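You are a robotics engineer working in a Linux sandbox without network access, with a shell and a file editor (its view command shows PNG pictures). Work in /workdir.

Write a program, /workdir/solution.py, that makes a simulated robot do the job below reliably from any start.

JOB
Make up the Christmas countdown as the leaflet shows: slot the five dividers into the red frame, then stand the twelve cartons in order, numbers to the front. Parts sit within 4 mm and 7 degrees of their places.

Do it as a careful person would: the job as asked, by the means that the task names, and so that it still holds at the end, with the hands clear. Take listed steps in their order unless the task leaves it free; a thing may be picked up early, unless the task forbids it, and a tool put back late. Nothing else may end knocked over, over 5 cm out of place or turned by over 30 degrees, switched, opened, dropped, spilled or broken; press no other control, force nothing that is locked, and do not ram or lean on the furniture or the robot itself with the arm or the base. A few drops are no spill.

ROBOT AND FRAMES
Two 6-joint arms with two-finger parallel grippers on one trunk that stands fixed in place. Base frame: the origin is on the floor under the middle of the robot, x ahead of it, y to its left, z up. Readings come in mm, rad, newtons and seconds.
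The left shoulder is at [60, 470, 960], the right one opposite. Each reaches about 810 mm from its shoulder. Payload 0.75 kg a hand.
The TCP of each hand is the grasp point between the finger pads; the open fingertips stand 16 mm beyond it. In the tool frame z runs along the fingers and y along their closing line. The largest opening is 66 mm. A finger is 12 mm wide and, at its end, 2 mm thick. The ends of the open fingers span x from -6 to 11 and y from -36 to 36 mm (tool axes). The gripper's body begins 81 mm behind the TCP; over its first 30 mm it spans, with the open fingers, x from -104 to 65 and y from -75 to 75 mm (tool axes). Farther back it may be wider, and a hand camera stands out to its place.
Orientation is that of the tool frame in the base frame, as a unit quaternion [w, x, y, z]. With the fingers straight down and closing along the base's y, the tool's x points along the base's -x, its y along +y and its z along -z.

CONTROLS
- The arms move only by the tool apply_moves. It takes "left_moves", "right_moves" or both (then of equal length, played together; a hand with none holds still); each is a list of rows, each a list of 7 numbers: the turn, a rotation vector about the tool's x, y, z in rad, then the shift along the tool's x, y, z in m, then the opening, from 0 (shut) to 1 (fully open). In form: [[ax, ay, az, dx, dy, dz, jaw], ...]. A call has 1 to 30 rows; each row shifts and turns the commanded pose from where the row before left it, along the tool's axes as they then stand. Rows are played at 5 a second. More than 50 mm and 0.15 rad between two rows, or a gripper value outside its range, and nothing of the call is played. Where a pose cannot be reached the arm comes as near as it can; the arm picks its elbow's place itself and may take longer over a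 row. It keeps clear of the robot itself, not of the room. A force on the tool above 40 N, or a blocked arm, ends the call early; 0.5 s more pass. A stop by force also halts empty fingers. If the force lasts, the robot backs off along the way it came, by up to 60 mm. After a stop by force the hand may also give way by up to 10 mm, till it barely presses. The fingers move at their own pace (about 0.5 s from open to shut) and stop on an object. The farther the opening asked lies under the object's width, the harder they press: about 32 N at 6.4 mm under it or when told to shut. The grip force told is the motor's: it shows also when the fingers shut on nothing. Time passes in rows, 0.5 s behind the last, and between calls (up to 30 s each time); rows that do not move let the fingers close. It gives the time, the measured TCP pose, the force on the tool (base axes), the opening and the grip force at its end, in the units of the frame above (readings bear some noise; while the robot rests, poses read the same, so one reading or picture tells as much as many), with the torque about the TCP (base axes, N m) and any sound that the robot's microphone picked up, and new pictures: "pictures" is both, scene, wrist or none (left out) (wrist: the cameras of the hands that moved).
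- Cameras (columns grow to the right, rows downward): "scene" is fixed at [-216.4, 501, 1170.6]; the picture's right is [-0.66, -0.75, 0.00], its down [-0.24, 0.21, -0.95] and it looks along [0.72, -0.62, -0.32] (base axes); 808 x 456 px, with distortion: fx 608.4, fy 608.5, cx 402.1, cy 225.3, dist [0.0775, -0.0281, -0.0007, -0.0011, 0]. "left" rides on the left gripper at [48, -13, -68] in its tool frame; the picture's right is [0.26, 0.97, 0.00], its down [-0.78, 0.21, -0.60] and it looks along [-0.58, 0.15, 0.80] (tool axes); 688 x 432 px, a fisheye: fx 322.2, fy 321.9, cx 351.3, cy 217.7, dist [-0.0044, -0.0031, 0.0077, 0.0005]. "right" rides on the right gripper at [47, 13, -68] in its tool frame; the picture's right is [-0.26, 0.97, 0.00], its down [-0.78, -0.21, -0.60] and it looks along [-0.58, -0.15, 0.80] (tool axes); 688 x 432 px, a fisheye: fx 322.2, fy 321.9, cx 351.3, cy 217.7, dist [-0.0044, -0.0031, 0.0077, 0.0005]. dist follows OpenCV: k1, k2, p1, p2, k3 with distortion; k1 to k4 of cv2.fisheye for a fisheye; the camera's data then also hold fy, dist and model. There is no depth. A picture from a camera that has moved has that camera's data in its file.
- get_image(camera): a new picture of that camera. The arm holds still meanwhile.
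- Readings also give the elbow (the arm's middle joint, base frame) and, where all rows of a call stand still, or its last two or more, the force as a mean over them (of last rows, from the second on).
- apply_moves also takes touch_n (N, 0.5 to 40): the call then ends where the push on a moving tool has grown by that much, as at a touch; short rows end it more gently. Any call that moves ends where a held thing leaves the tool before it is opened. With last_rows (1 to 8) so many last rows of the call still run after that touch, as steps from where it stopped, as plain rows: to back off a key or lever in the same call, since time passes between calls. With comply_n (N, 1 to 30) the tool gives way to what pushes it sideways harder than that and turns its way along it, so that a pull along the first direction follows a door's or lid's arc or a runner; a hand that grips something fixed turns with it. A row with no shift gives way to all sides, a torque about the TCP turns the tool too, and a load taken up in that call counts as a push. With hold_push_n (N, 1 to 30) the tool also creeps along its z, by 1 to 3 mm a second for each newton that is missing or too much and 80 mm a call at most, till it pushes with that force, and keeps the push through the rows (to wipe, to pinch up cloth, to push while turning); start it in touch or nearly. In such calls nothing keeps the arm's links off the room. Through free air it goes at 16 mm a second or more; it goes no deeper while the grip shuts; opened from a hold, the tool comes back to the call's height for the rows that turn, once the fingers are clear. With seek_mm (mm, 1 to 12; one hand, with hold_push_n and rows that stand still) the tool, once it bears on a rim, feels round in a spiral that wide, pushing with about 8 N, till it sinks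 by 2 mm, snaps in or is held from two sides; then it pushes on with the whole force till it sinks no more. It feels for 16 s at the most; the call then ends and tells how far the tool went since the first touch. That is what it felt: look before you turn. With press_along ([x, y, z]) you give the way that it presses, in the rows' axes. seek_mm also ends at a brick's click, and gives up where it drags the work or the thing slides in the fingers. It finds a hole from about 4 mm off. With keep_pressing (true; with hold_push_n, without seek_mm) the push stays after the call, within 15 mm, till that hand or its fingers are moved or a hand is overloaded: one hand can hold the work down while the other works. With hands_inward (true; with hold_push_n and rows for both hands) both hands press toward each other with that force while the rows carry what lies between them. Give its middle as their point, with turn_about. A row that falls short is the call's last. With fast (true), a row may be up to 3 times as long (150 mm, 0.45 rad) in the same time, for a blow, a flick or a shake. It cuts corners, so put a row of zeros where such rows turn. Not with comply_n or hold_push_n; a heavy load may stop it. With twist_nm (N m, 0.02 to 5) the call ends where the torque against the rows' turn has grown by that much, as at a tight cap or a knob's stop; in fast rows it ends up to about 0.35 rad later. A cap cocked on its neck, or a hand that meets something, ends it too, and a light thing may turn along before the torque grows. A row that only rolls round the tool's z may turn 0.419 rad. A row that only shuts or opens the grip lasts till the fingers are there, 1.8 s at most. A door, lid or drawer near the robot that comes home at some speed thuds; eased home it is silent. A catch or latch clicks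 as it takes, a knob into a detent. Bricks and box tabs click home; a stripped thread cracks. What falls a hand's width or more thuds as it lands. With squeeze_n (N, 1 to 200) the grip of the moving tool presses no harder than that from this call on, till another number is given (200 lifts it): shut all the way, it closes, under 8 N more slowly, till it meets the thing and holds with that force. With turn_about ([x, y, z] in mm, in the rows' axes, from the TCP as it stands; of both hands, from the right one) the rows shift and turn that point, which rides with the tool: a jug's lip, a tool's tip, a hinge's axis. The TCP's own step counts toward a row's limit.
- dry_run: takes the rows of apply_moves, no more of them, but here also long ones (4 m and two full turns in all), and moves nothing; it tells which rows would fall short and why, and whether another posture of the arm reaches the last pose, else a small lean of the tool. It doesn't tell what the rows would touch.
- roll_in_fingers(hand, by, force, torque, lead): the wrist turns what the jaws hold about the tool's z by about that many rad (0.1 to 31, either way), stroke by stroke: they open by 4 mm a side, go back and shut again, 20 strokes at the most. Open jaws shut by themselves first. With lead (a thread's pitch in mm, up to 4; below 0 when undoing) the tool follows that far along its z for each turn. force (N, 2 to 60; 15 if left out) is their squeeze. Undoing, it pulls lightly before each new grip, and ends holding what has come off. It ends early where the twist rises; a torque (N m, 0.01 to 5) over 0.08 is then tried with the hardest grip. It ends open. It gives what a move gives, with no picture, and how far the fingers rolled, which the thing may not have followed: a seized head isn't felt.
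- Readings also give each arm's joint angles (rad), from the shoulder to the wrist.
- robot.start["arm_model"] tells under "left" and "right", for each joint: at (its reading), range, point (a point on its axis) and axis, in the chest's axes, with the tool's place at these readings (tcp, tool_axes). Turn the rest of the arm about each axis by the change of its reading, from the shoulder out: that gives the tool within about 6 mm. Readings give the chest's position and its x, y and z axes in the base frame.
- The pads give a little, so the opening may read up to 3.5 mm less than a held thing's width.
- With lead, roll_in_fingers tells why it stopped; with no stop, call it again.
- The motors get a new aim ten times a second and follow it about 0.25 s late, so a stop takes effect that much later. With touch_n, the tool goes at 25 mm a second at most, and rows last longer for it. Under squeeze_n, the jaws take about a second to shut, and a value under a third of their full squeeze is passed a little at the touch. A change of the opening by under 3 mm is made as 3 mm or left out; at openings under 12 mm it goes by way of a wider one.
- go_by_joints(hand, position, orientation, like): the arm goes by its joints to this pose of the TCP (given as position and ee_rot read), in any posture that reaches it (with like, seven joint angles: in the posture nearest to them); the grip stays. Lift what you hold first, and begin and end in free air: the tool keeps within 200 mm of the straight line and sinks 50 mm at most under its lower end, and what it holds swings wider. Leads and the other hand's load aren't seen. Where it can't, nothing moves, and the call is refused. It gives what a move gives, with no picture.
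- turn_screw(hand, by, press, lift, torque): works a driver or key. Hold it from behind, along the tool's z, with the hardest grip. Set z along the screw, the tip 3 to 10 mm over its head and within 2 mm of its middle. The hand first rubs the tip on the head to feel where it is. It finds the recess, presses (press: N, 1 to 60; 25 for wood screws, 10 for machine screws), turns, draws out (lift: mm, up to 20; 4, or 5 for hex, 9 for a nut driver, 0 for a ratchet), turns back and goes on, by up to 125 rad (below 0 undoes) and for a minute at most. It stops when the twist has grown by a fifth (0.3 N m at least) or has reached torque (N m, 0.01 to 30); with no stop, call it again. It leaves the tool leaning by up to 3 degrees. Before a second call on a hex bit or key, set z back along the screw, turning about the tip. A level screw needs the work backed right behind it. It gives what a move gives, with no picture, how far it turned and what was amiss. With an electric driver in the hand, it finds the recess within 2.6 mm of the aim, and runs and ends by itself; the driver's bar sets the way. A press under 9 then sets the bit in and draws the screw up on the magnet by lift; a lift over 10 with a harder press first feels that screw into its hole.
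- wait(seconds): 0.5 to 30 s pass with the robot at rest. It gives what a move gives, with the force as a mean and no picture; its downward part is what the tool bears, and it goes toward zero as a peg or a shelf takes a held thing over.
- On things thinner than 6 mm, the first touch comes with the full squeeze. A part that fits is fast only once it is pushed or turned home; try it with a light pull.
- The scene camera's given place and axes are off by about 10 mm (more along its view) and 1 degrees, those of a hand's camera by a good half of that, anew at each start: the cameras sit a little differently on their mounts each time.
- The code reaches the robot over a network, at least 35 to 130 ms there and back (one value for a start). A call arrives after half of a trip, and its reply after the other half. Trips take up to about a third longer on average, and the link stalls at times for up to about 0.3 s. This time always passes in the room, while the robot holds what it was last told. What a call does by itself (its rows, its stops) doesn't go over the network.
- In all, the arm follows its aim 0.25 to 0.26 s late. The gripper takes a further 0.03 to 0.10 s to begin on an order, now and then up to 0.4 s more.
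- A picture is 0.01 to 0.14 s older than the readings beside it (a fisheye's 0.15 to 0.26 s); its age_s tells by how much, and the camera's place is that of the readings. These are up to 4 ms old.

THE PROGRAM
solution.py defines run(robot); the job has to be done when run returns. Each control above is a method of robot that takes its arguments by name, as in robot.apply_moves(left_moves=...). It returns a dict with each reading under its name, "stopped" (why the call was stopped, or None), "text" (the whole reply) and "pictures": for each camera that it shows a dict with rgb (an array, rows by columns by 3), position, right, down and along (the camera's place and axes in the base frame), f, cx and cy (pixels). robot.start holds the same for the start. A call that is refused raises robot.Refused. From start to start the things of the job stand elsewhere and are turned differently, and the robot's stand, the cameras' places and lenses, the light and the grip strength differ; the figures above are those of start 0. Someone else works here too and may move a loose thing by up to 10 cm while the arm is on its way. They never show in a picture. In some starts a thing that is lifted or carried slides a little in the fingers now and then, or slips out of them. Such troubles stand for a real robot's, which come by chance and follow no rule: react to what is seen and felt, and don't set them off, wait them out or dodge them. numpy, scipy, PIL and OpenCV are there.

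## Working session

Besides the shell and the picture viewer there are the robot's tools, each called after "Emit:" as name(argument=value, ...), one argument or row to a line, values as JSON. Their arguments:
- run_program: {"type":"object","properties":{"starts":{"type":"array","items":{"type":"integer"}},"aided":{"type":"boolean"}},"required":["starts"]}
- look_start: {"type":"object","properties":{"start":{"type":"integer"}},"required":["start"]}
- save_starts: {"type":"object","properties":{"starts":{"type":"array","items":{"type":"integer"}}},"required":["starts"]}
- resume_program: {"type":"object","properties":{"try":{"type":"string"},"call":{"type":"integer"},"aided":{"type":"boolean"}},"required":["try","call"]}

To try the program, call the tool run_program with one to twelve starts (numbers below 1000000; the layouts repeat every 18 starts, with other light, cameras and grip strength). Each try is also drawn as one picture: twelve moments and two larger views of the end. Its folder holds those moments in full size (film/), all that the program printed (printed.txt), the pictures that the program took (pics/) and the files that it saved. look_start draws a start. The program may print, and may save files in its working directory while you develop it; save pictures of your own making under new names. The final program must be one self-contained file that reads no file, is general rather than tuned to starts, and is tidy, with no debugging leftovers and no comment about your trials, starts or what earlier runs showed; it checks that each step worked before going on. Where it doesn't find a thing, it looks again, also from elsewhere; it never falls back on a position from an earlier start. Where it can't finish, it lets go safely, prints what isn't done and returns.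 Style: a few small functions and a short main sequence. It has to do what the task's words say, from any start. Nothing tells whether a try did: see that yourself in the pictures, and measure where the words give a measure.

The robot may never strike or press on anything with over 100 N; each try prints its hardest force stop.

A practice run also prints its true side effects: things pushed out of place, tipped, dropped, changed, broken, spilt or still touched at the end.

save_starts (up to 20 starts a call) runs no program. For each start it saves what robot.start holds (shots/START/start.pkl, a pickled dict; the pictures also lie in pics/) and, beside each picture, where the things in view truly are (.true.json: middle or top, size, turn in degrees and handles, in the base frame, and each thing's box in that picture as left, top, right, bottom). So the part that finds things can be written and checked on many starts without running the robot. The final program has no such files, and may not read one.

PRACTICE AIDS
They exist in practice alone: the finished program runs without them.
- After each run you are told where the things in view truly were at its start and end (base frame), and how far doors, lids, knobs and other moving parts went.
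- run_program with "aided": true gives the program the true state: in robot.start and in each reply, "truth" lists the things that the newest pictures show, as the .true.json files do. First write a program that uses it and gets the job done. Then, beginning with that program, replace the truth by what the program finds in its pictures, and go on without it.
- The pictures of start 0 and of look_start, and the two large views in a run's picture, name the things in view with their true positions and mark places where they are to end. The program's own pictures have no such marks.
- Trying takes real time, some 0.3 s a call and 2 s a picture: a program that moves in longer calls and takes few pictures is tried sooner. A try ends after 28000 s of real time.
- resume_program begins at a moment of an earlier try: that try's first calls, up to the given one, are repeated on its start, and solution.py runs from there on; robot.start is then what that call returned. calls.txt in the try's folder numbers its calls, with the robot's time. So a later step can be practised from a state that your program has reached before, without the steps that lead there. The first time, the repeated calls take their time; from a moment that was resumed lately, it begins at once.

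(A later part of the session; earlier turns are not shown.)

```bash
cd /workdir && sed -n 1,420p dev/main.py
```

```text
"""Make up the Christmas countdown: five dividers into the red frame, then twelve cartons in order.

Poses are 4x4 matrices in millimetres. The kit's axes have their origin on the mat under the middle
of the frame, x away from the robot and z up. Everything is found by fitting edge models to the
pictures of the hand cameras; the frame is the landmark by which the arms are calibrated.
"""
import collections
import contextlib
import functools
import itertools

import cv2
import numpy as np
from numpy.linalg import inv, norm, solve
from scipy.linalg import block_diag
from scipy.ndimage import gaussian_filter1d
from scipy.optimize import linear_sum_assignment
from scipy.spatial import ConvexHull, cKDTree
from scipy.spatial.transform import Rotation

RANDOM = np.random.default_rng(0)


# ---------------------------------------------------------------- poses

def pose(turn=(0, 0, 0), shift=(0, 0, 0)):
    matrix = np.eye(4)
    matrix[:3, :3] = cv2.Rodrigues(np.array(turn, float))[0]
    matrix[:3, 3] = shift
    return matrix


def step(change):
    """The pose made by a rotation vector and a shift."""
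    return pose(change[:3], change[3:])


def gap(start, end):
    """The rotation vector and shift from one pose to another, in the first one's axes."""
    between = inv(start) @ end
    return np.r_[cv2.Rodrigues(between[:3, :3])[0].ravel(), between[:3, 3]]


def carry(place, points):
    return np.asarray(points) @ place[:3, :3].T + place[:3, 3]


def standing(x, y, z=0, yaw=0):
    return pose((0, 0, np.radians(yaw)), (x, y, z))


def raised(place, height):
    return pose(shift=(0, 0, height)) @ place


def spread(tilt, yaw, across, up):
    """A pose's covariance, from its standard deviations in degrees and millimetres."""
    return np.diag(np.r_[np.radians([tilt, tilt, yaw]), across, across, up] ** 2)


def about(point, doubt):
    """A pose's covariance whose turns are about a point, as one about the origin."""
    lever = np.eye(6)
    lever[3:, :3] = np.cross(np.eye(3), point)
    return lever @ doubt @ lever.T


def slopes(function, at):
    """The derivative of a vector function."""
    here = function(at)
    return np.transpose([(function(at + change) - here) / 1e-4 for change in 1e-4 * np.eye(len(at))])


DOWN = pose((0, np.pi, 0))


# ---------------------------------------------------------------- shapes

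class Shape:
    """Points along a body's edges and the convex lumps that it fills. A solid is two matching loops."""

    def __init__(self, solids, lines=(), spacing=2.5, red=False):
        self.solids, self.lumps, self.red = solids, [np.vstack(solid) for solid in solids], red
        self.planes = [np.unique(ConvexHull(lump).equations.round(5), axis=0) for lump in self.lumps]
        lines = list(lines)
        for first, second in solids:
            lines += [*ring(first), *ring(second), *zip(first, second)]
        points, ways = [], []
        for start, end in np.array(lines, float):
            count = max(1, int(norm(end - start) / spacing))
            points += [start + (end - start) * (k + .5) / count for k in range(count)]
            ways += [(end - start) / norm(end - start)] * count
        self.points, self.ways = np.array(points), np.array(ways)

    def joined(self, other, place):
        return Shape(self.solids + [[carry(place, loop) for loop in solid] for solid in other.solids], red=self.red)

    def blocks(self, place, margin):
        """The planes that bound the lumps when the body is at this place."""
        return [(planes - (0, 0, 0, margin)) @ inv(place) for planes in self.planes]


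def ring(loop):
    return zip(loop, np.roll(loop, 1, axis=0))


def loop_at(x, outline):
    return np.array([(x, y, z) for y, z in outline], float)


def plate(outline, half=1.5):
    return loop_at(-half, outline), loop_at(half, outline)


def box(x, y, z):
    return [loop_at(side, [(y[0], z[0]), (y[0], z[1]), (y[1], z[1]), (y[1], z[0])]) for side in x]


def crosswise(solid):
    return [loop[:, [1, 0, 2]] for loop in solid]


def notches(places, rim, root, flare=1.6):
    side = np.array([(1.9 + flare, rim), (1.9, rim + 2.7 * np.sign(root - rim)), (1.9, root)])
    return [corner + (place, 0) for place in places for corner in [*side * (-1, 1), *side[::-1]]]


def frame_shape():
    def walls(half, away, places):
        def outline(end, floor):
            return [(-end, floor), (-end, 29), *notches(places, 29, 16), (end, 29), (end, floor)]
        return [(loop_at(side * away, outline(half, 0)), loop_at(side * (away - 3), outline(half - 3, 3)))
                for side in (-1, 1)]
    corners = np.array([(-1, -1, 1), (-1, 1, 1), (1, 1, 1), (1, -1, 1)])
    floor = corners * (64.5, 85.5, 0), corners * (61.5, 82.5, 3)
    return Shape([*walls(85.5, 64.5, (-42, 0, 42)), *map(crosswise, walls(64.5, 85.5, (-21, 21))), floor], red=True)


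def divider_shape(half, upper, lower):
    end = np.array([(half, 26), (half, 13.2), (half - 8.2, 13.2), (half - 8.2, 2), (half - 10.2, 0)])
    bottom = notches(lower, 0, 13.2, flare=.5)[::-1]
    return Shape([plate([*notches(upper, 26, 12.5), *end, *bottom, *end[::-1] * (-1, 1)])])


def on_roof(side, down, along):
    """Points on one face of a carton's roof, by their distance from the ridge and from the middle."""
    return np.c_[side * (1.5 + .7625 * down), along, 46 - .647 * down]


def carton_shape():
    body = plate([(1.5, 46), (18, 32), (18, 0), (-18, 0), (-18, 32), (-1.5, 46)], 18)
    turns = np.linspace(0, 2 * np.pi, 24, endpoint=False)
    discs = [line for side in (-1, 1) for line in ring(on_roof(side, 11 + 10.7 * np.cos(turns), 10.7 * np.sin(turns)))]
    return Shape([crosswise(body), box((-1.5, 1.5), (-18, 18), (46, 58))], discs)


@functools.cache
def hand_shape(width):
    """The fingers at an opening, the gripper's body and the two camera housings, in the tool's axes."""
    tip = np.array([(-.6, 0, 16), (9.3, 0, 16), (9.3, 2, 16), (-.6, 2, 16)])
    root = np.array([(-26, 7, -53), (21.5, 5.5, -40), (20.8, 27.3, -42), (-20, 27, -42)])
    finger = [(tip, root), box((-26, 28.5), (6, 28), (-90, -44))]
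    fingers = [[(loop + (0, width / 2, 0)) * (1, side, 1) for loop in solid] for solid in finger for side in (-1, 1)]
    body = [box((-36, 36), (-78, 78), (-110, -72)), box((46, 68), (-28, 28), (-100, -74)),
            box((-116, -60), (-32, 32), (-138, -86))]
    return Shape(fingers + body, spacing=5)


def finger_edges(width):
    """The sharp edges of the fingers, by which a camera learns where it sits."""
    lines = np.array([[(-.6, 0, 16), (-19.5, 5.2, -35.8)], [(-.6, 0, 16), (9.3, 0, 16)],
                      [(9.2, 2.1, 16), (17.9, 21, -27.5)]]) + (0, width / 2, 0)
    return Shape([], [*lines, *lines * (1, -1, 1)], spacing=1.5)


FRAME, CARTON = frame_shape(), carton_shape()
LONG, SHORT = divider_shape(90, (-42, 0, 42), ()), divider_shape(69, (), (-21, 21))
FRAME_HULL = Shape([box((-64.5, 64.5), (-85.5, 85.5), (0, 29))])
STAND = Shape([box((-9.6, -2), (-18, 18), (0, 8.4)), box((2, 9.6), (-18, 18), (0, 8.4))])
FINGERTIP = np.array([4.3, 0, 16])
RIM, FLOOR, FRAME_AREA = 29, 3, 23000


# ---------------------------------------------------------------- fitting shapes to a picture

# The share of a shape's edges that a picture bears out, its pose, and that pose's covariance.
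Fit = collections.namedtuple("Fit", "quality place doubt")


class View:
    """A fisheye picture of an arm, with its camera's pose in the kit's axes and its fingers' opening."""

    def __init__(self, picture, arm):
        self.image = cv2.GaussianBlur(picture["rgb"].astype(np.float32), (0, 0), .6)
        self.focal = np.array([picture["f"], picture["fy"]])
        self.centre = np.array([picture["cx"], picture["cy"]])
        self.lens = np.r_[picture["dist"][::-1], 1]
        self.arm, self.camera, self.width = arm, arm.camera(), arm.width
        self.shows_frame = self.misses_frame = False
        self.grain = 6 * np.median(((self.image[::5, 152:-150] - self.image[::5, 150:-152]) ** 2).sum(2)) + 10

    def pixels(self, points):
        radius = np.hypot(points[..., :1], points[..., 1:2]) + 1e-9
        angle = np.minimum(np.arctan2(radius, points[..., 2:]), 1.5)
        return points[..., :2] * (angle * np.polyval(self.lens, angle ** 2) / radius) * self.focal + self.centre

    def rays(self, pixels):
        """Directions through pixels, without the lens's slight distortion."""
        flat = (pixels - self.centre) / self.focal
        angle = norm(flat, axis=-1, keepdims=True)
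        return np.concatenate([flat * np.sinc(angle / np.pi), np.cos(angle)], axis=-1)

    def inside(self, pixels):
        size = np.array(self.image.shape[1::-1])
        return ((pixels > 3) & (pixels < size - 4)).all(-1) & (norm(pixels - size / 2, axis=-1) < 335)

    def colours(self, pixels, blend=cv2.INTER_CUBIC):
        return cv2.remap(self.image, pixels.astype(np.float32), None, blend, borderMode=cv2.BORDER_REPLICATE)

    @property
    def fingers(self):
        return hand_shape(round(self.width)).blocks(self.arm.fingers, .8)[:4]

    def clear(self, blocks):
        """A coarse mask of the pixels that look past these blocks."""
        rows, columns = self.image.shape[:2]
        pixels = np.stack(np.meshgrid(np.arange(0, columns, 4), np.arange(0, rows, 4)), -1)
        blocked = hidden(2000 * self.rays(pixels).reshape(-1, 3), blocks).reshape(pixels.shape[:2])
        return cv2.erode((self.inside(pixels) & ~blocked).astype(np.float32), np.ones((3, 3)))


def hidden(points, blocks):
    """Which points, in a camera's axes, lie behind one of the convex blocks."""
    behind = np.zeros(len(points), bool)
    for planes in blocks:
        rate = planes[:, :3] @ points.T + 1e-9
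        crossing = -planes[:, 3:] / rate
        behind |= np.where(rate < 0, crossing, 0).max(0) < np.where(rate < 0, 1, crossing).min(0)
    return behind


def visible_edges(view, shape, place, blocks):
    """Pixels and normals of a shape's visible edges, and how a change of its pose moves them."""
    points = carry(place, shape.points)
    pixels = view.pixels(points)
    slope = np.stack([100 * (view.pixels(points + .01 * axis) - pixels) for axis in place[:3, :3].T], -1)
    along = np.einsum("nij,nj->ni", slope, shape.ways)
    length = norm(along, axis=1)
    keep = np.flatnonzero(view.inside(pixels) & (length * norm(points, axis=1) > .35 * view.focal[0]))
    keep = keep[~hidden(points[keep], blocks + shape.blocks(place, -.25))]
    normals = along[keep, ::-1] * (1, -1) / length[keep, None]
    pull = np.einsum("ni,nij->nj", normals, slope[keep])
    return pixels[keep], normals, np.c_[np.cross(shape.points[keep], pull), pull]


def profiles(view, pixels, normals, offsets):
    """The colours across each edge point, at offsets along its normal."""
    spots = pixels[:, None] + offsets[:, None] * normals[:, None]
    along = normals[:, None, ::-1] * (1, -1)
    return sum(view.colours(spots + k * along) for k in (-1, 0, 1)).clip(0) / 3


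def search(score, doubt, rounds, tries):
    """The best of random tries that close in on the highest score(tries, round)."""
    best = np.zeros(len(doubt))
    for number in range(rounds):
        batch = RANDOM.multivariate_normal(best, doubt, tries)
        top = batch[np.argsort(-score(batch, number))[:30]]
        best, doubt = top[:5].mean(0), 1.3 * np.cov(top.T)
    return best


def scatter(effect, doubt):
    """By how many pixels a pose's doubt moves the edges."""
    return np.sqrt(((effect @ doubt) * effect).sum() / (len(effect) + 1))


def narrowed(effect, doubt, pixels):
    """A pose's doubt once its edges are known to lie within so many pixels."""
    return inv(inv(doubt) + 6 * effect.T @ effect / ((len(effect) + 1) * pixels ** 2))


def rough_fit(view, shape, place, doubt, blocks):
    """Move a shape, within its doubt, to where its edges lie on the most contrast."""
    for _ in range(3):
        pixels, normals, effect = visible_edges(view, shape, place, blocks)
        reach = int(min(40, 2.5 * scatter(effect, doubt)))
        if reach < 3 or len(pixels) < 20:
            break
        some = RANDOM.permutation(len(pixels))[:350]
        colour = profiles(view, pixels[some], normals[some], np.arange(-reach - 4., reach + 5))
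        strength = norm(colour[:, 2:] - colour[:, :-2], axis=2) / (2 * colour[:, 1:-1].mean(2) + 50)
        strength = strength ** 2 / (strength ** 2 + .06 ** 2)
        strength -= gaussian_filter1d(strength, 6)
        strength[:, [0, -1]] = 0
        blurs, rows = np.geomspace(max(1, reach / 9), .7, 5), np.arange(len(some))

        def score(batch, number):
            columns = np.rint(batch @ effect[some].T + reach + 3).astype(int).clip(0, 2 * reach + 6)
            return gaussian_filter1d(strength, blurs[number])[rows, columns].mean(1)

        place, doubt = place @ step(search(score, doubt, 5, 60 * reach + 200)), narrowed(effect, doubt, reach / 8)
    return place


def red_patch(view, blocks):
    """Rays through the clear part of a view, and which of them meet its largest red patch, dividers included."""
    hue, saturation, _ = cv2.split(cv2.cvtColor(view.image[::4, ::4], cv2.COLOR_RGB2HSV))
    clear = view.clear(blocks) > 0
    red = (abs((hue + 190) % 360 - 180) < 22) & (saturation > .45) & clear
    red = cv2.morphologyEx(red.astype(np.uint8), cv2.MORPH_CLOSE, np.ones((7, 7)))
    _, labels, stats, _ = cv2.connectedComponentsWithStats(red)
    largest = labels == np.r_[0, stats[1:, cv2.CC_STAT_AREA]].argmax()
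    return view.rays(4 * np.argwhere(clear)[::3, ::-1]), (largest * red > 0)[clear][::3]


def colour_fit(view, place, doubt, blocks):
    """Move the frame, within its doubt, till its outline covers the red patch."""
    rays, patch = red_patch(view, blocks)

    def score(batch, _):
        return np.array([(hidden(2000 * rays, FRAME_HULL.blocks(place @ step(change), 0)) == patch).mean()
                         - 1e-4 * change @ solve(doubt, change) for change in batch])

    return place @ step(search(score, doubt, 9, 250))


def nearest_edges(view, pixels, normals, reach):
    """How far along its normal each point finds an edge, and how clear it is. Blur is even in linear light."""
    offsets = np.arange(-reach - 1, reach + 1.1, .5)
    light = (profiles(view, pixels, normals, offsets) + 10) ** 2.2
    strength = norm(light[:, 2:] - light[:, :-2], axis=2) / (2.2 * light.mean((1, 2))[:, None] + 5000)
    before, middle, after, offsets = strength[:, :-2], strength[:, 1:-1], strength[:, 2:], offsets[2:-2]
    merit = (middle > before) * (middle >= after) * np.sqrt(middle) * np.exp(-1.4 * (offsets / reach) ** 2)
    best = np.arange(len(pixels)), merit.argmax(1)
    between = .25 * (before - after)[best] / np.minimum((before - 2 * middle + after)[best], -1e-9)
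    found = merit[best] > 0
    return np.where(found, offsets[best[1]] + between, reach), found * np.minimum(middle[best] / .1, 1)


def crowded(pixels, normals):
    """Which edge points have a parallel edge too close by to be told apart."""
    pairs = cKDTree(pixels).query_pairs(6, output_type="ndarray")
    first, second = pairs.T
    apart = abs(((pixels[first] - pixels[second]) * normals[first]).sum(1))
    parallel = abs((normals[first] * normals[second]).sum(1)) > .9
    return np.isin(np.arange(len(pixels)), pairs[parallel & (apart > .5) & (apart < 3)])


def agreement(view, pixels, normals):
    """From 0 to 1, how plainly the picture has an edge of the right direction at each point."""
    across, along = (((view.colours((pixels + way)[None]) - view.colours((pixels - way)[None]))[0] ** 2).sum(1)
                     for way in (normals, normals[:, ::-1] * (1, -1)))
    return ((across - 2 * along) / (across + along + view.grain)).clip(0)


def fine_fit(view, shape, place, guess, doubt, blocks):
    """Settle a roughly placed shape on the nearest edges."""
    for reach in (3, 2, 1.5):
        pixels, normals, effect = visible_edges(view, shape, place, blocks)
        if len(pixels) < 20:
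            return Fit(0, guess, doubt)
        offsets, clarity = nearest_edges(view, pixels, normals, reach)
        plain = np.where(crowded(pixels, normals), .15, 1)
        trust = clarity * plain * min(1, 300 / len(pixels))
        change, moved = np.zeros(6), gap(guess, place)
        for _ in range(5):
            weighted = effect.T * trust / (1 + (3 * (offsets - effect @ change) / reach) ** 2)
            left = inv(weighted @ effect + inv(doubt))
            change = left @ (weighted @ offsets - solve(doubt, moved))
        place = place @ step(change)
    met = agreement(view, pixels + normals * offsets[:, None], normals) * (abs(offsets - effect @ change) < .8)
    ways = effect[:, 3:] / norm(effect[:, 3:], axis=1, keepdims=True)
    weighted = ways.T * plain
    expected, shown, unit = weighted @ ways, weighted * met @ ways, np.eye(3)
    weakest = np.linalg.eigvals(solve(expected + 6 * unit, shown + 3 * unit)).real.min()
    quality = min(np.trace(solve(expected + unit, shown)) / 3, 2 * weakest)
    DEV["drawn"] = DEV.get("drawn", {}); DEV["drawn"][quality] = ((pixels + normals * (effect @ change)[:, None]).astype(np.float32), met.astype(np.float16)), met @ plain / (plain.sum() + 5)  #dev
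    return Fit(quality, place, left)


def is_vague(doubt):
    return np.trace(doubt[3:, 3:]) > 100


def best_of(fits):
    return max(fits, key=lambda found: found.quality)


def fit(view, shape, guess, doubt, blocks):
    """Fit a shape's pose in the camera's axes: the best of up to three tries."""
    fits, effect = [], visible_edges(view, shape, guess, blocks)[2]
    for _ in range(3):
        place, left = guess, doubt
        if shape.red and is_vague(doubt):
            place, left = colour_fit(view, guess, doubt, blocks), narrowed(effect, doubt, 5)
        fits.append(fine_fit(view, shape, rough_fit(view, shape, place, left, blocks), guess, doubt, blocks))
        if fits[-1].quality > .6 or scatter(effect, doubt) < 1.2:
            break
    record(view, fits)  #dev
    return best_of(fits)


# ---------------------------------------------------------------- finding things

CELL = 2
GROUND = np.stack(np.meshgrid(np.arange(-300, 180, CELL), np.arange(-470, 470, CELL), 0, indexing="ij"),
                  -1)[:, :, 0].astype(np.float32)


def level_edges(views, height):
    """Where the views agree on a level edge at this height: complex numbers of twice its direction."""
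    total, weights = 0, .02
    for view in views:
        points = carry(inv(view.camera).astype(np.float32), GROUND + np.float32([0, 0, height]))
        pixels = view.pixels(points).astype(np.float32)
        weight = cv2.remap(view.clear(view.fingers), pixels / 4, None, cv2.INTER_NEAREST) * (200 / norm(points, axis=2)) ** 4
        colour = np.log(view.colours(pixels, cv2.INTER_LINEAR) + 25)
        way = cv2.Sobel(colour, -1, 1, 0) - 1j * cv2.Sobel(colour, -1, 0, 1)
        total = total + weight * (way ** 2).sum(2) / ((abs(way) ** 2).sum(2) + .3)
```

```bash
cd /workdir && sed -n 420,840p dev/main.py
```

```text
        total = total + weight * (way ** 2).sum(2) / ((abs(way) ** 2).sum(2) + .3)
        weights = weights + weight
    edges = (total / weights).astype(np.complex64)
    return cv2.GaussianBlur(edges.real, (0, 0), .7) + 1j * cv2.GaussianBlur(edges.imag, (0, 0), .7)


def likely_places(edges_at, shape, frame):
    """The poses beside the frame with the most support for a shape's level edges and the least beyond its ends."""
    level = np.flatnonzero(abs(shape.ways[:, 2]) < .01)
    level, half = level[::len(level) // 60], shape.points[:, 1].max()
    yaws = np.arange(-90, 90, 2 if shape is not CARTON else 10)
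    best, best_yaw = np.full(GROUND.shape[:2], -1.), np.zeros(GROUND.shape[:2])
    for yaw in yaws:
        turn, support = standing(0, 0, 0, yaw), 0
        for (x, y, z), way in zip(carry(turn, shape.points[level]), carry(turn, shape.ways[level])):
            agreement = (edges_at(round(z)) * complex(way[0], -way[1]) ** 2).real
            support = support + np.roll(agreement, (-round(x / CELL), -round(y / CELL)), (0, 1))
        length = np.rint(2 * half * turn[:2, 1] / CELL).astype(int)
        support -= (np.roll(support, length, (0, 1)) + np.roll(support, -length, (0, 1))) / 4
        best_yaw[support > best] = yaw
        best = np.maximum(best, support)
    best[(abs(carry(inv(frame), GROUND)[..., :2]) < (75, 96)).all(2)] = -1
    while True:
        top = np.unravel_index(best.argmax(), best.shape)
        place = standing(*GROUND[top], best_yaw[top])
        yield place
        best[(abs(carry(inv(place), GROUND)[..., :2]) < (24, 6 + half)).all(2)] = -1


def paint(view, place, blocks):
    """The colour of a carton's roof as a logarithm of its share of the white disc's, or None."""
    side = np.sign(inv(place)[0, 3] + 1e-9)
    turns = np.linspace(0, 2 * np.pi, 20, endpoint=False)
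    disc = on_roof(side, 11 + 8.7 * np.cos(turns), 8.7 * np.sin(turns))
    roof = on_roof(side, np.repeat([4, 8, 12, 16, 19], 2), np.tile([-14.5, 14.5], 5))
    samples = []
    for points in carry(place, disc), carry(place, roof):
        pixels = view.pixels(points)
        seen = view.inside(pixels) & ~hidden(points, blocks)
        if seen.mean() < .4:
            return None
        samples.append(view.colours(pixels[None, seen])[0].clip(1))
    return np.log(np.median(samples[1], axis=0) / np.percentile(samples[0], 70, axis=0))


# The leaflet's cartons 1 to 12 and the colours of their roofs, as paint() gives them.
PAINTS = {"red": (-.3, -1.51, -1.33), "cream": (-.09, -.14, -.32), "green": (-1.28, -.65, -1.1),
          "pink": (-.13, -.55, -.37), "teal": (-1.53, -.58, -.55), "gold": (-.31, -.5, -1.21),
          "white": (-.06, -.06, -.05), "blue": (-1.48, -1.01, -.46), "orange": (-.14, -.72, -1.65),
          "purple": (-.84, -1.23, -.59), "brown": (-.54, -.92, -1.35), "grey": (-.55, -.52, -.43)}


# ---------------------------------------------------------------- the arms

LINKS = [(2, (0, 0, 0)), (1, (0, 0, 0)), (1, (59.5, 0, 300)), (2, (0, 0, 300)), (1, (0, 0, 0)), (2, (0, 0, 0))]
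UPPER_ARM, ELBOW_SET, FOREARM, HAND = np.hypot(59.5, 300), np.arctan2(59.5, 300), 300, 200
REACH, SHOULDER_END = 599, 1.19
JOINT_RANGE = np.array([(-2.5, -1.2, .3, -1.8, .3, -2.95), (2.5, 1.4, 2.9, 1.8, 2.15, 2.95)])
MOUNTS = {"left": pose((-.5438, -.4181, 1.2638), (47.5, -12.9, -68.4)),
          "right": pose((-.4478, -.5825, 1.7594), (47.8, 12.7, -67.1))}
FRICTION = np.array([1.5, 13, 7.3, 3.5, 3, 3.5]) / 1000
# An arm's errors: the base's pose, the joints' offsets and gains, the camera's mount and a local rest.
ERROR_SPREAD = np.r_[.01, .01, .1, 30, 30, 30, [.03] * 5, .05, .003, .02, .02, .02, .02, .003,
                     [.015] * 3, [6] * 3, [.002] * 3, [.6] * 3]
# Further doubts of an arm and of the frame: none, after a knock, and after the frame was moved.
JOLT = np.diag(ERROR_SPREAD ** 2 * np.repeat([.003, 8], [24, 6]))
SURPRISES = [0, block_diag(JOLT, spread(0, .5, 2, 0)), block_diag(JOLT, spread(0, 15, 40, 0))]


def forward(joints):
    """The tool's pose in the shoulder's axes."""
    place = np.eye(4)
    for angle, (axis, offset) in zip(joints, LINKS):
        place = place @ pose(np.eye(3)[axis] * angle, offset)
    return place @ pose(shift=(0, 0, HAND))


def backward(tool):
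    """The joint angles, elbow up, that bring the tool as near as they can to a pose."""
    wrist = carry(tool, (0, 0, -HAND))
    bend = np.arccos(min(1, (wrist @ wrist - UPPER_ARM ** 2 - FOREARM ** 2) / (2 * UPPER_ARM * FOREARM)))
    waist = np.arctan2(wrist[1], wrist[0])
    slant = np.arctan2(norm(wrist[:2]), wrist[2]) - np.arctan2(FOREARM * np.sin(bend), UPPER_ARM + FOREARM * np.cos(bend))
    rest = (pose((0, 0, waist)) @ pose((0, slant + bend, 0))).T @ tool
    return np.array([waist, slant - ELBOW_SET, bend + ELBOW_SET, np.arctan2(rest[1, 2], rest[0, 2]),
                     np.arccos(rest[2, 2]), np.arctan2(rest[2, 1], -rest[2, 0])])


def stretch(first, last, pace):
    """Joint angles that lead on to the last, starting and ending gently, at most so many millimetres apart."""
    for count in itertools.count(2):
        stops = first + np.outer(.5 - .5 * np.cos(np.linspace(0, np.pi, count)), last - first)
        rows = np.array([gap(*pair) for pair in itertools.pairwise(map(forward, stops))])
        if norm(rows[:, :3], axis=1).max() < .14 and norm(rows[:, 3:], axis=1).max() < pace:
            return list(stops[1:])


class Interrupted(Exception):
    """Something is not as it was believed to be."""


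class Arm:
    """One arm: what its readings mean in the kit's axes, and moves that make up for its joints' friction."""

    def __init__(self, robot, side):
        self.robot, self.side, self.sign = robot, side, 1 if side == "left" else -1
        self.shoulder = pose(shift=np.add(robot.start["chest position"], (60, 470 * self.sign, 0)))
        self.forget(self.shoulder)
        self.ways, self.bias, self.opening = np.zeros(6), np.zeros(6), 66
        self.home = self.seen_at = backward(pose(shift=(240, 0, 70)) @ DOWN)
        self.read(robot.start)
        self.command = self.aim = self.joints
        self.find_fingers([View(robot.start["pictures"][side], self)])

    def forget(self, base):
        """Drop what was learnt about the arm, and start from a rough pose of its shoulder."""
        self.base, self.errors, self.doubt = base, np.zeros(len(ERROR_SPREAD)), np.diag(ERROR_SPREAD ** 2)

    def placement(self):
        """The pose of the robot's base frame in the kit's axes, as this arm has learnt it."""
        return step(self.errors[:6]) @ self.base @ inv(self.shoulder)

    def order(self, control, **arguments):
        try:
            self.read(control(**arguments))
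        except self.robot.Refused as refusal:
            raise Interrupted(refusal) from refusal
        return self.reply

    def restart(self, joints):
        """Go to these joints by an absolute order, so that the rows to come start from a known command."""
        tool = self.shoulder @ forward(joints)
        self.order(self.robot.go_by_joints, hand=self.side, position=tool[:3, 3].tolist(),
                   orientation=np.roll(Rotation.from_matrix(tool[:3, :3]).as_quat(), 1).tolist(),
                   like=self.reply[self.side + "_joint angles"])
        self.command = self.aim = joints

    def read(self, reply):
        turn = Rotation.from_quat(np.roll(reply[self.side + "_ee_rot"], -1)).as_rotvec()
        self.joints = backward(inv(self.shoulder) @ pose(turn, reply[self.side + "_position"]))
        self.width, self.load, self.reply = reply[self.side + "_width"], reply[self.side + "_wrist_force"][2], reply

    def camera(self, joints=None, errors=None):
        """The hand camera's true pose at these joint readings."""
        joints = self.joints if joints is None else joints
        base, offsets, gains, mount, rest = (self.errors if errors is None else errors).reshape(5, 6)
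        true = joints + offsets + gains * (joints - (0, .5, 1.4, 0, 1, 0))
        return step(base) @ self.base @ forward(true) @ MOUNTS[self.side] @ step(mount + rest)

    def tool(self, joints=None):
        return self.camera(joints) @ self.fingers

    def reach(self, tool, pivot=None):
        """Joints for a true tool pose, tilted about the pivot as far as the arm's length demands."""
        pivot = tool[:3, 3] if pivot is None else pivot
        base, error = step(self.errors[:6]) @ self.base, np.eye(4)
        for _ in range(4):
            wrist = carry(tool @ inv(error), (0, 0, -HAND))
            out = wrist - base[:3, 3]
            under = max(0, np.arccos(out @ base[:3, 2] / norm(out)) - SHOULDER_END - ELBOW_SET)
            excess = norm(out) - min(REACH, (UPPER_ARM + FOREARM) * np.cos(under))
            if excess > 0:
                axis = np.cross(out / norm(out), wrist - pivot) * (1, 1, 0)
                tool = pose(axis / norm(axis) * min(.3, excess / norm(axis)), pivot) @ pose(shift=-pivot) @ tool
            joints = backward(inv(base) @ tool @ inv(error))
            error = inv(base @ forward(joints)) @ self.tool(joints)
        return joints

    def calibrate(self, view, frame, blocks, lost=False):
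        """Correct the arm's errors and the frame's pose by a view, doubting them more where the frame is missed."""
        keep = np.r_[np.ones(24), np.full(6, np.exp(-norm(self.joints - self.seen_at) / .25))]
        self.errors, self.seen_at = self.errors * keep, self.joints
        self.doubt = self.doubt * np.outer(keep, keep) + np.diag((1 - keep ** 2) * ERROR_SPREAD ** 2)

        def frame_from(start):
            return lambda state: gap(start, inv(self.camera(errors=state[:-6])) @ frame.place @ step(state[-6:]))

        guess, state = inv(self.camera()) @ frame.place, np.r_[self.errors, np.zeros(6)]
        effect = slopes(frame_from(guess), state)
        best, edges = Fit(0, guess, None), len(visible_edges(view, frame.shape, guess, blocks)[0])
        for surprise in SURPRISES[:3 if lost and edges > 400 else 2]:
            trial = block_diag(self.doubt, frame.doubt) + surprise
            doubt = effect @ trial @ effect.T
            seen = fit(view, frame.shape, guess, doubt, blocks)
            note("frame", self.side, 1 if np.isscalar(surprise) else 9 if surprise[-2, -2] < 99 else 8, round(seen.quality, 2), np.degrees(gap(inv(guess), inv(seen.place))[:3]), gap(inv(guess), inv(seen.place))[3:], "sd", np.sqrt(np.diag(doubt))[3:], np.sqrt(np.diag(seen.doubt))[3:], "at", gap(np.eye(4), frame.place)[2:5] * (57.3, 1, 1))  #dev
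            if seen.quality > max(best.quality + .1, .42 if is_vague(doubt) or np.any(surprise) else .24):
                best, before = seen, trial
            if best.quality > .42:
                break
        if best.quality:
            doubt = effect @ before @ effect.T
            gain = before @ effect.T @ inv(doubt)
            for _ in range(3):
                state = state - gain @ frame_from(best.place)(state)
            after = before - gain @ (doubt - best.doubt) @ gain.T
            self.errors, self.doubt = state[:-6], after[:-6, :-6]
            frame.place, frame.doubt = frame.place @ step(state[-6:]), after[-6:, -6:]
        view.camera, view.shows_frame = self.camera(), best.quality > 0
        view.misses_frame = not view.shows_frame and edges > 200

    def find_fingers(self, views):
        """Learn the tool's pose in the camera's axes: that view's answer which suits all views best."""
        def settle(view):
            seen, qualities = fit(view, finger_edges(view.width), inv(MOUNTS[self.side]), spread(.4, .4, 5, 6), []), []
            for other in views:
                seen = fit(other, finger_edges(other.width), seen.place, seen.doubt + spread(.03, .03, .15, .15), [])
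                qualities.append(seen.quality)
            return seen._replace(quality=np.mean(qualities))

        quality, self.fingers, _ = best_of(map(settle, views))
        note("fingers", self.side, len(views), round(quality, 2), np.degrees(gap(inv(MOUNTS[self.side]), self.fingers)[:3]), gap(inv(MOUNTS[self.side]), self.fingers)[3:])  #dev
        return quality

    def led(self, joints):
        """The command that brings the joints to these angles against friction and gravity."""
        sag = np.array([0, .019 + .026 * (norm(forward(joints)[:2, 3]) / 500 - 1), .003, 0, .005, 0])
        return joints + self.ways * FRICTION - sag

    def play(self, commands, **options):
        """Play a list of joint commands as rows."""
        rows = [(gap(*pair) / (1, 1, 1, 1000, 1000, 1000)).tolist() + [self.opening / 66]
                for pair in itertools.pairwise(map(forward, [self.command, *commands]))]
        reply = self.order(self.robot.apply_moves, **{self.side + "_moves": rows}, **options)
        self.command = commands[-1]
        if reply["stopped"] or "out of reach" in reply["text"]:
            note("STOPPED", reply["stopped"], [line for line in reply["text"].splitlines() if ":" not in line[:22]])  #dev
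            self.command = self.joints
            raise Interrupted(reply["stopped"] or "a pose was out of reach")
        return reply

    def move(self, path, pace=45):
        """Go through the joint stops of a path, at most so many millimetres a row."""
        start, commands = self.joints, [self.command]
        for end in path:
            moving = abs(end - start) > 5e-4
            self.ways = np.where(moving, np.sign(end - start), self.ways)
            first, last = (np.where(moving, self.led(joints), commands[-1]) for joints in (start, end))
            start, commands = end, commands + stretch(commands[-1], first, 45) + stretch(first, last, pace)
        commands = commands[1:] + commands[-1:]
        for first in range(0, len(commands), 30):
            self.play(commands[first:first + 30])
        self.aim, self.bias = path[-1], np.zeros(6)

    def miss(self, pivot, joints=None):
        """By how much the last move missed its aim at a point: x, y and z, and the yaw in degrees."""
        error = self.tool(joints) @ inv(self.tool(self.aim))
        return np.r_[carry(error, pivot) - pivot, np.degrees(error[1, 0])]

    def ease(self, tool, pivot):
        """A short step on down to a tool pose. All joints but the sticky elbow make up for the last miss."""
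        miss, effect = self.miss(pivot), slopes(functools.partial(self.miss, pivot), self.joints) * (1, 1, 0, 1, 1, 1)
        miss[2] -= np.clip(miss[2], -2, 1)
        miss *= abs(miss) > (.4, .4, 0, .4)
        self.bias -= .7 * effect.T @ solve(effect @ effect.T + np.diag([1e3, 1e3, 1e3, 100]), miss)
        self.aim = self.reach(tool, pivot)
        commands = stretch(self.command, self.led(self.aim) + self.bias, 4)
        self.play(commands + commands[-1:])
        note("   ease", pivot[2].round(1), self.miss(pivot).round(1), "bias", (1000 * self.bias).round(), "fz", self.load, "elbow %.2f" % self.joints[2], level=2)  #dev
        return self.miss(pivot)

    def grip(self, opening):
        self.opening = opening
        self.play([self.command] * 3)

    def picture(self):
        return View(self.play([self.command], pictures="wrist")["pictures"][self.side], self)


# ---------------------------------------------------------------- the table and what stands on it

class Thing:
    """A body and its believed pose. A part also has its slot, which is a pose in the frame's axes."""

    def __init__(self, name, shape, place=None, slot=None, colour=None):
        self.name, self.shape, self.place, self.slot, self.colour = name, shape, place, slot, colour
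        self.seated, self.released, self.misses, self.doubt = False, False, 0, np.zeros((6, 6))


class Relief:
    """A height map of what the hand must keep clear of."""
    CORNER = np.array([-500, -800])

    def __init__(self, things):
        self.heights = np.zeros((420, 800), np.float32)
        lumps = [carry(thing.place, lump) for thing in things for lump in thing.shape.lumps]
        for lump in sorted(lumps, key=lambda corners: corners[:, 2].max()):
            outline = cv2.convexHull(np.rint((lump[:, :2] - self.CORNER) / CELL * 16).astype(np.int32)[:, ::-1])
            cv2.fillConvexPoly(self.heights, outline, lump[:, 2].max(), shift=4)
        for drop in (0, 4, 4, 4):
            self.heights = np.maximum(self.heights, cv2.dilate(self.heights, np.ones((3, 3))) - drop)

    def clearance(self, points):
        cells = np.rint((points[:, :2] - self.CORNER) / CELL).astype(int).clip(0, np.subtract(self.heights.shape, 1))
        return (points[:, 2] - self.heights[cells[:, 0], cells[:, 1]]).min()


def view_pose(aim, distance, yaw=0, lean=0):
    """A tool pose whose camera has a point of the table in clear view under the fingers."""
    return standing(*aim, yaw) @ pose((0, np.radians(-lean), 0)) @ DOWN @ pose(shift=(-15 + distance / 8, 0, -distance))


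def pinch(shape, lean, along, depth=None):
    """The tool's pose, in a thing's axes, on its upper edge; the hand leans along that edge."""
    depth = 10.3 - 5 * abs(np.sin(lean)) if depth is None else depth
    tip = standing(0, along, shape.points[:, 2].max() - depth, -90)
    return tip @ pose((0, -lean, 0)) @ DOWN @ pose(shift=-FINGERTIP)


PINCHES = {shape: [(np.radians(lean), along) for lean in (-30, -15, 0, 15, 25, 35, 42, 48, 54) for along in places]
           for shape, places in [(CARTON, (-9, 0, 9)), (LONG, (-21, 21)), (SHORT, (-8, 0, 8, 40))]}
WALL_PINCHES = [(np.radians(25), along) for along in (-21, 21)]
FRONT_WALL = standing(-63, 0)
# The heights of a part's foot at which it meets the frame's rim or a notch.
GATES = {CARTON: (RIM,), LONG: (RIM, 15.8), SHORT: (RIM, 15.8)}
# How far beside its slot a part is tried in turn where it catches.
ASIDES = [(0, 0), (0, 0), (0, 2), (0, -2), (1, 0), (-1, 0), (0, 4), (0, -4)]
# How far a divider and a carton may stray from where they are put: if they sit well, and if they catch.
PLAY = [(np.diag([.007, .026, .005, .6, .7, .7]) ** 2, np.diag([.07, .026, .009, .6, 1, 7]) ** 2),
        (spread(1.5, 2, 1, 1), spread(8, 5, 4, 10))]
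# How a divider and a carton may slip in the fingers: guesses of swivel, shift along and shift down, the
# lengthwise doubt of each, and the gain in quality and the shift from which a slip is believed.
Slips = collections.namedtuple("Slips", "guesses sway least_gain least_shift")
SLIPS = [Slips([(0, 0, 0), (0, 0, 5), (0, -7, 0), (0, 7, 0)], 1.5, -.02, 2.5),
         Slips([(swivel, 0, down) for swivel in (0, -.15, .15) for down in (0, 5)], 4, .04, 1)]
# A way to hold a thing: its cost, the arm, the turn of the hand about the thing, and the pinch.
Hold = collections.namedtuple("Hold", "cost arm turn pinch")


# Views for the left arm: the point aimed at, the distance, the yaw and the lean.
FRAME_VIEWS = [((0, 0), 230, 0, 0), ((0, 0), 160, 0, 25), ((0, 0), 170, -90, 35), ((0, 20), 150, -90, 15),
               ((0, 0), 170, -45, 25), ((0, 20), 150, 90, -40), ((0, 0), 170, 45, -10)]
SLANTED_VIEWS = [((0, 0), 170, -45, 25), ((0, 0), 240, -35, 10), ((0, 0), 190, 45, -10)]
MAT_VIEWS = [((-150, 50), 190, 0, 10), ((-150, 220), 190, 0, 0), ((0, 300), 210, 0, 0), ((30, 170), 210, 0, 10),
             ((10, 170), 200, -80, 15), ((10, 290), 200, -80, 5), ((-130, 160), 200, -80, 5), ((0, 0), 190, -45, 15)]


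class Bench:
    """The two arms and what is known of the things in front of them."""

    def __init__(self, robot):
        self.arms = [Arm(robot, "left"), Arm(robot, "right")]
        self.frame = Thing("frame", FRAME, np.eye(4))
        self.fixed, self.busy, self.anchor = [self.frame], self.arms[0], np.eye(4)
        self.held = self.pinched = self.in_hand = self.errand = None
        self.troubled, self.surveyed, self.surveys = False, False, 0
        self.parts = [Thing(f"long divider {k + 1}", LONG, slot=standing(21 - 42 * k, 0, FLOOR)) for k in range(2)]
        self.parts += [Thing(f"short divider {k + 1}", SHORT, slot=standing(0, 42 - 42 * k, FLOOR, 90)) for k in range(3)]
        self.parts += [Thing(f"carton {k + 1} ({name})", CARTON, None, standing(42 - k // 4 * 42, 63 - k % 4 * 42, FLOOR), colour)
                       for k, (name, colour) in enumerate(PAINTS.items())]

    def others(self, *left_out):
        """The things whose places are known. Seated parts go with the frame, dividers as a piece of it."""
        for part in self.parts:
            if part.seated:
                part.place = self.frame.place @ part.slot
        parts = [part for part in self.parts if part.shape is CARTON or not part.seated]
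        return [thing for thing in self.fixed + parts if thing.place is not None and thing not in left_out]

    def blocks(self, view, *left_out):
        """All that can hide something in a view."""
        return view.fingers + [block for thing in self.others(*left_out)
                               for block in thing.shape.blocks(inv(view.camera) @ thing.place, .3)]

    def outline(self, arm, joints, opening):
        """Points on the hand and on what it holds."""
        points = carry(arm.tool(joints), hand_shape(opening).points)
        if self.held:
            return np.vstack([points, carry(arm.camera(joints) @ self.in_hand, self.held.shape.points)])
        return points

    def route(self, arm, joints):
        """Stops that lead up, over everything and down to the joints. The other arm makes way first."""
        if self.busy is not arm:
            self.busy.move(self.route(self.busy, self.busy.home))
        self.busy, relief = arm, Relief(self.others(self.held))
        for height in range(110, 300, 20):
            ends = [end if arm.tool(end)[2, 3] > height else arm.reach(raised(arm.tool(end), height - arm.tool(end)[2, 3]))
                    for end in (arm.joints, joints)]
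            if min(relief.clearance(self.outline(arm, between, 66)) for between in np.linspace(*ends, 25)) > 12:
                break
        return [stop for last, stop in itertools.pairwise([arm.joints, *ends, joints]) if stop is not last]

    def look(self, arm, path=(), searching=False):
        """Follow a path, take a picture, and correct by it the arm, the frame and the held thing's pose."""
        if path:
            arm.move(path)
        view = arm.picture()
        if self.held:
            self.see_held(view, arm)
        arm.calibrate(view, self.frame, self.blocks(view, self.frame), lost=self.troubled)
        if self.held:
            self.held.place = view.camera @ self.in_hand
        keep(view)  #dev
        if view.misses_frame and not (searching or self.troubled):
            raise Interrupted("the frame is not where it was")
        return view

    def see_held(self, view, arm):
        """Find how the held thing sits: nearly as it was pinched, unless it plainly slid or swivelled."""
        shape, blocks = self.held.shape, self.blocks(view, self.held)
        tip, slips = carry(inv(self.pinched) @ arm.fingers, FINGERTIP), SLIPS[shape is CARTON]

        def tried(swivel, along, down, doubt=(.1, .03, .03, .5, slips.sway, 4)):
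            guess = self.pinched @ pose((swivel, 0, 0), tip - (0, along, down)) @ pose(shift=-tip)
            return fit(view, shape, guess, about(tip, np.diag(doubt) ** 2), blocks)

        def shift(seen):
            return norm(carry(seen.place, shape.points) - carry(firm.place, shape.points), axis=1).max()

        firm = tried(0, 0, 0, (.01, .015, .015, .4, 1.2, .7))
        slid = max(itertools.starmap(tried, slips.guesses), key=lambda seen: seen.quality - .005 * shift(seen))
        def show(f): g = gap(self.pinched, f.place); return "%.2f %s" % (f.quality, np.r_[np.degrees(g[:3]), g[3:] + np.cross(g[:3], tip)].round(1))  #dev
        note("in hand", show(firm), show(slid), "shift %.1f" % shift(slid))  #dev
        if slid.quality > max(.25, firm.quality + slips.least_gain) and shift(slid) > slips.least_shift:
            self.in_hand = self.pinched = slid.place
            note("SLID")  #dev
        elif firm.quality > .2:
            self.in_hand = firm.place
        self.held.place = view.camera @ self.in_hand

    def see(self, view, thing, doubt, guess=None):
```

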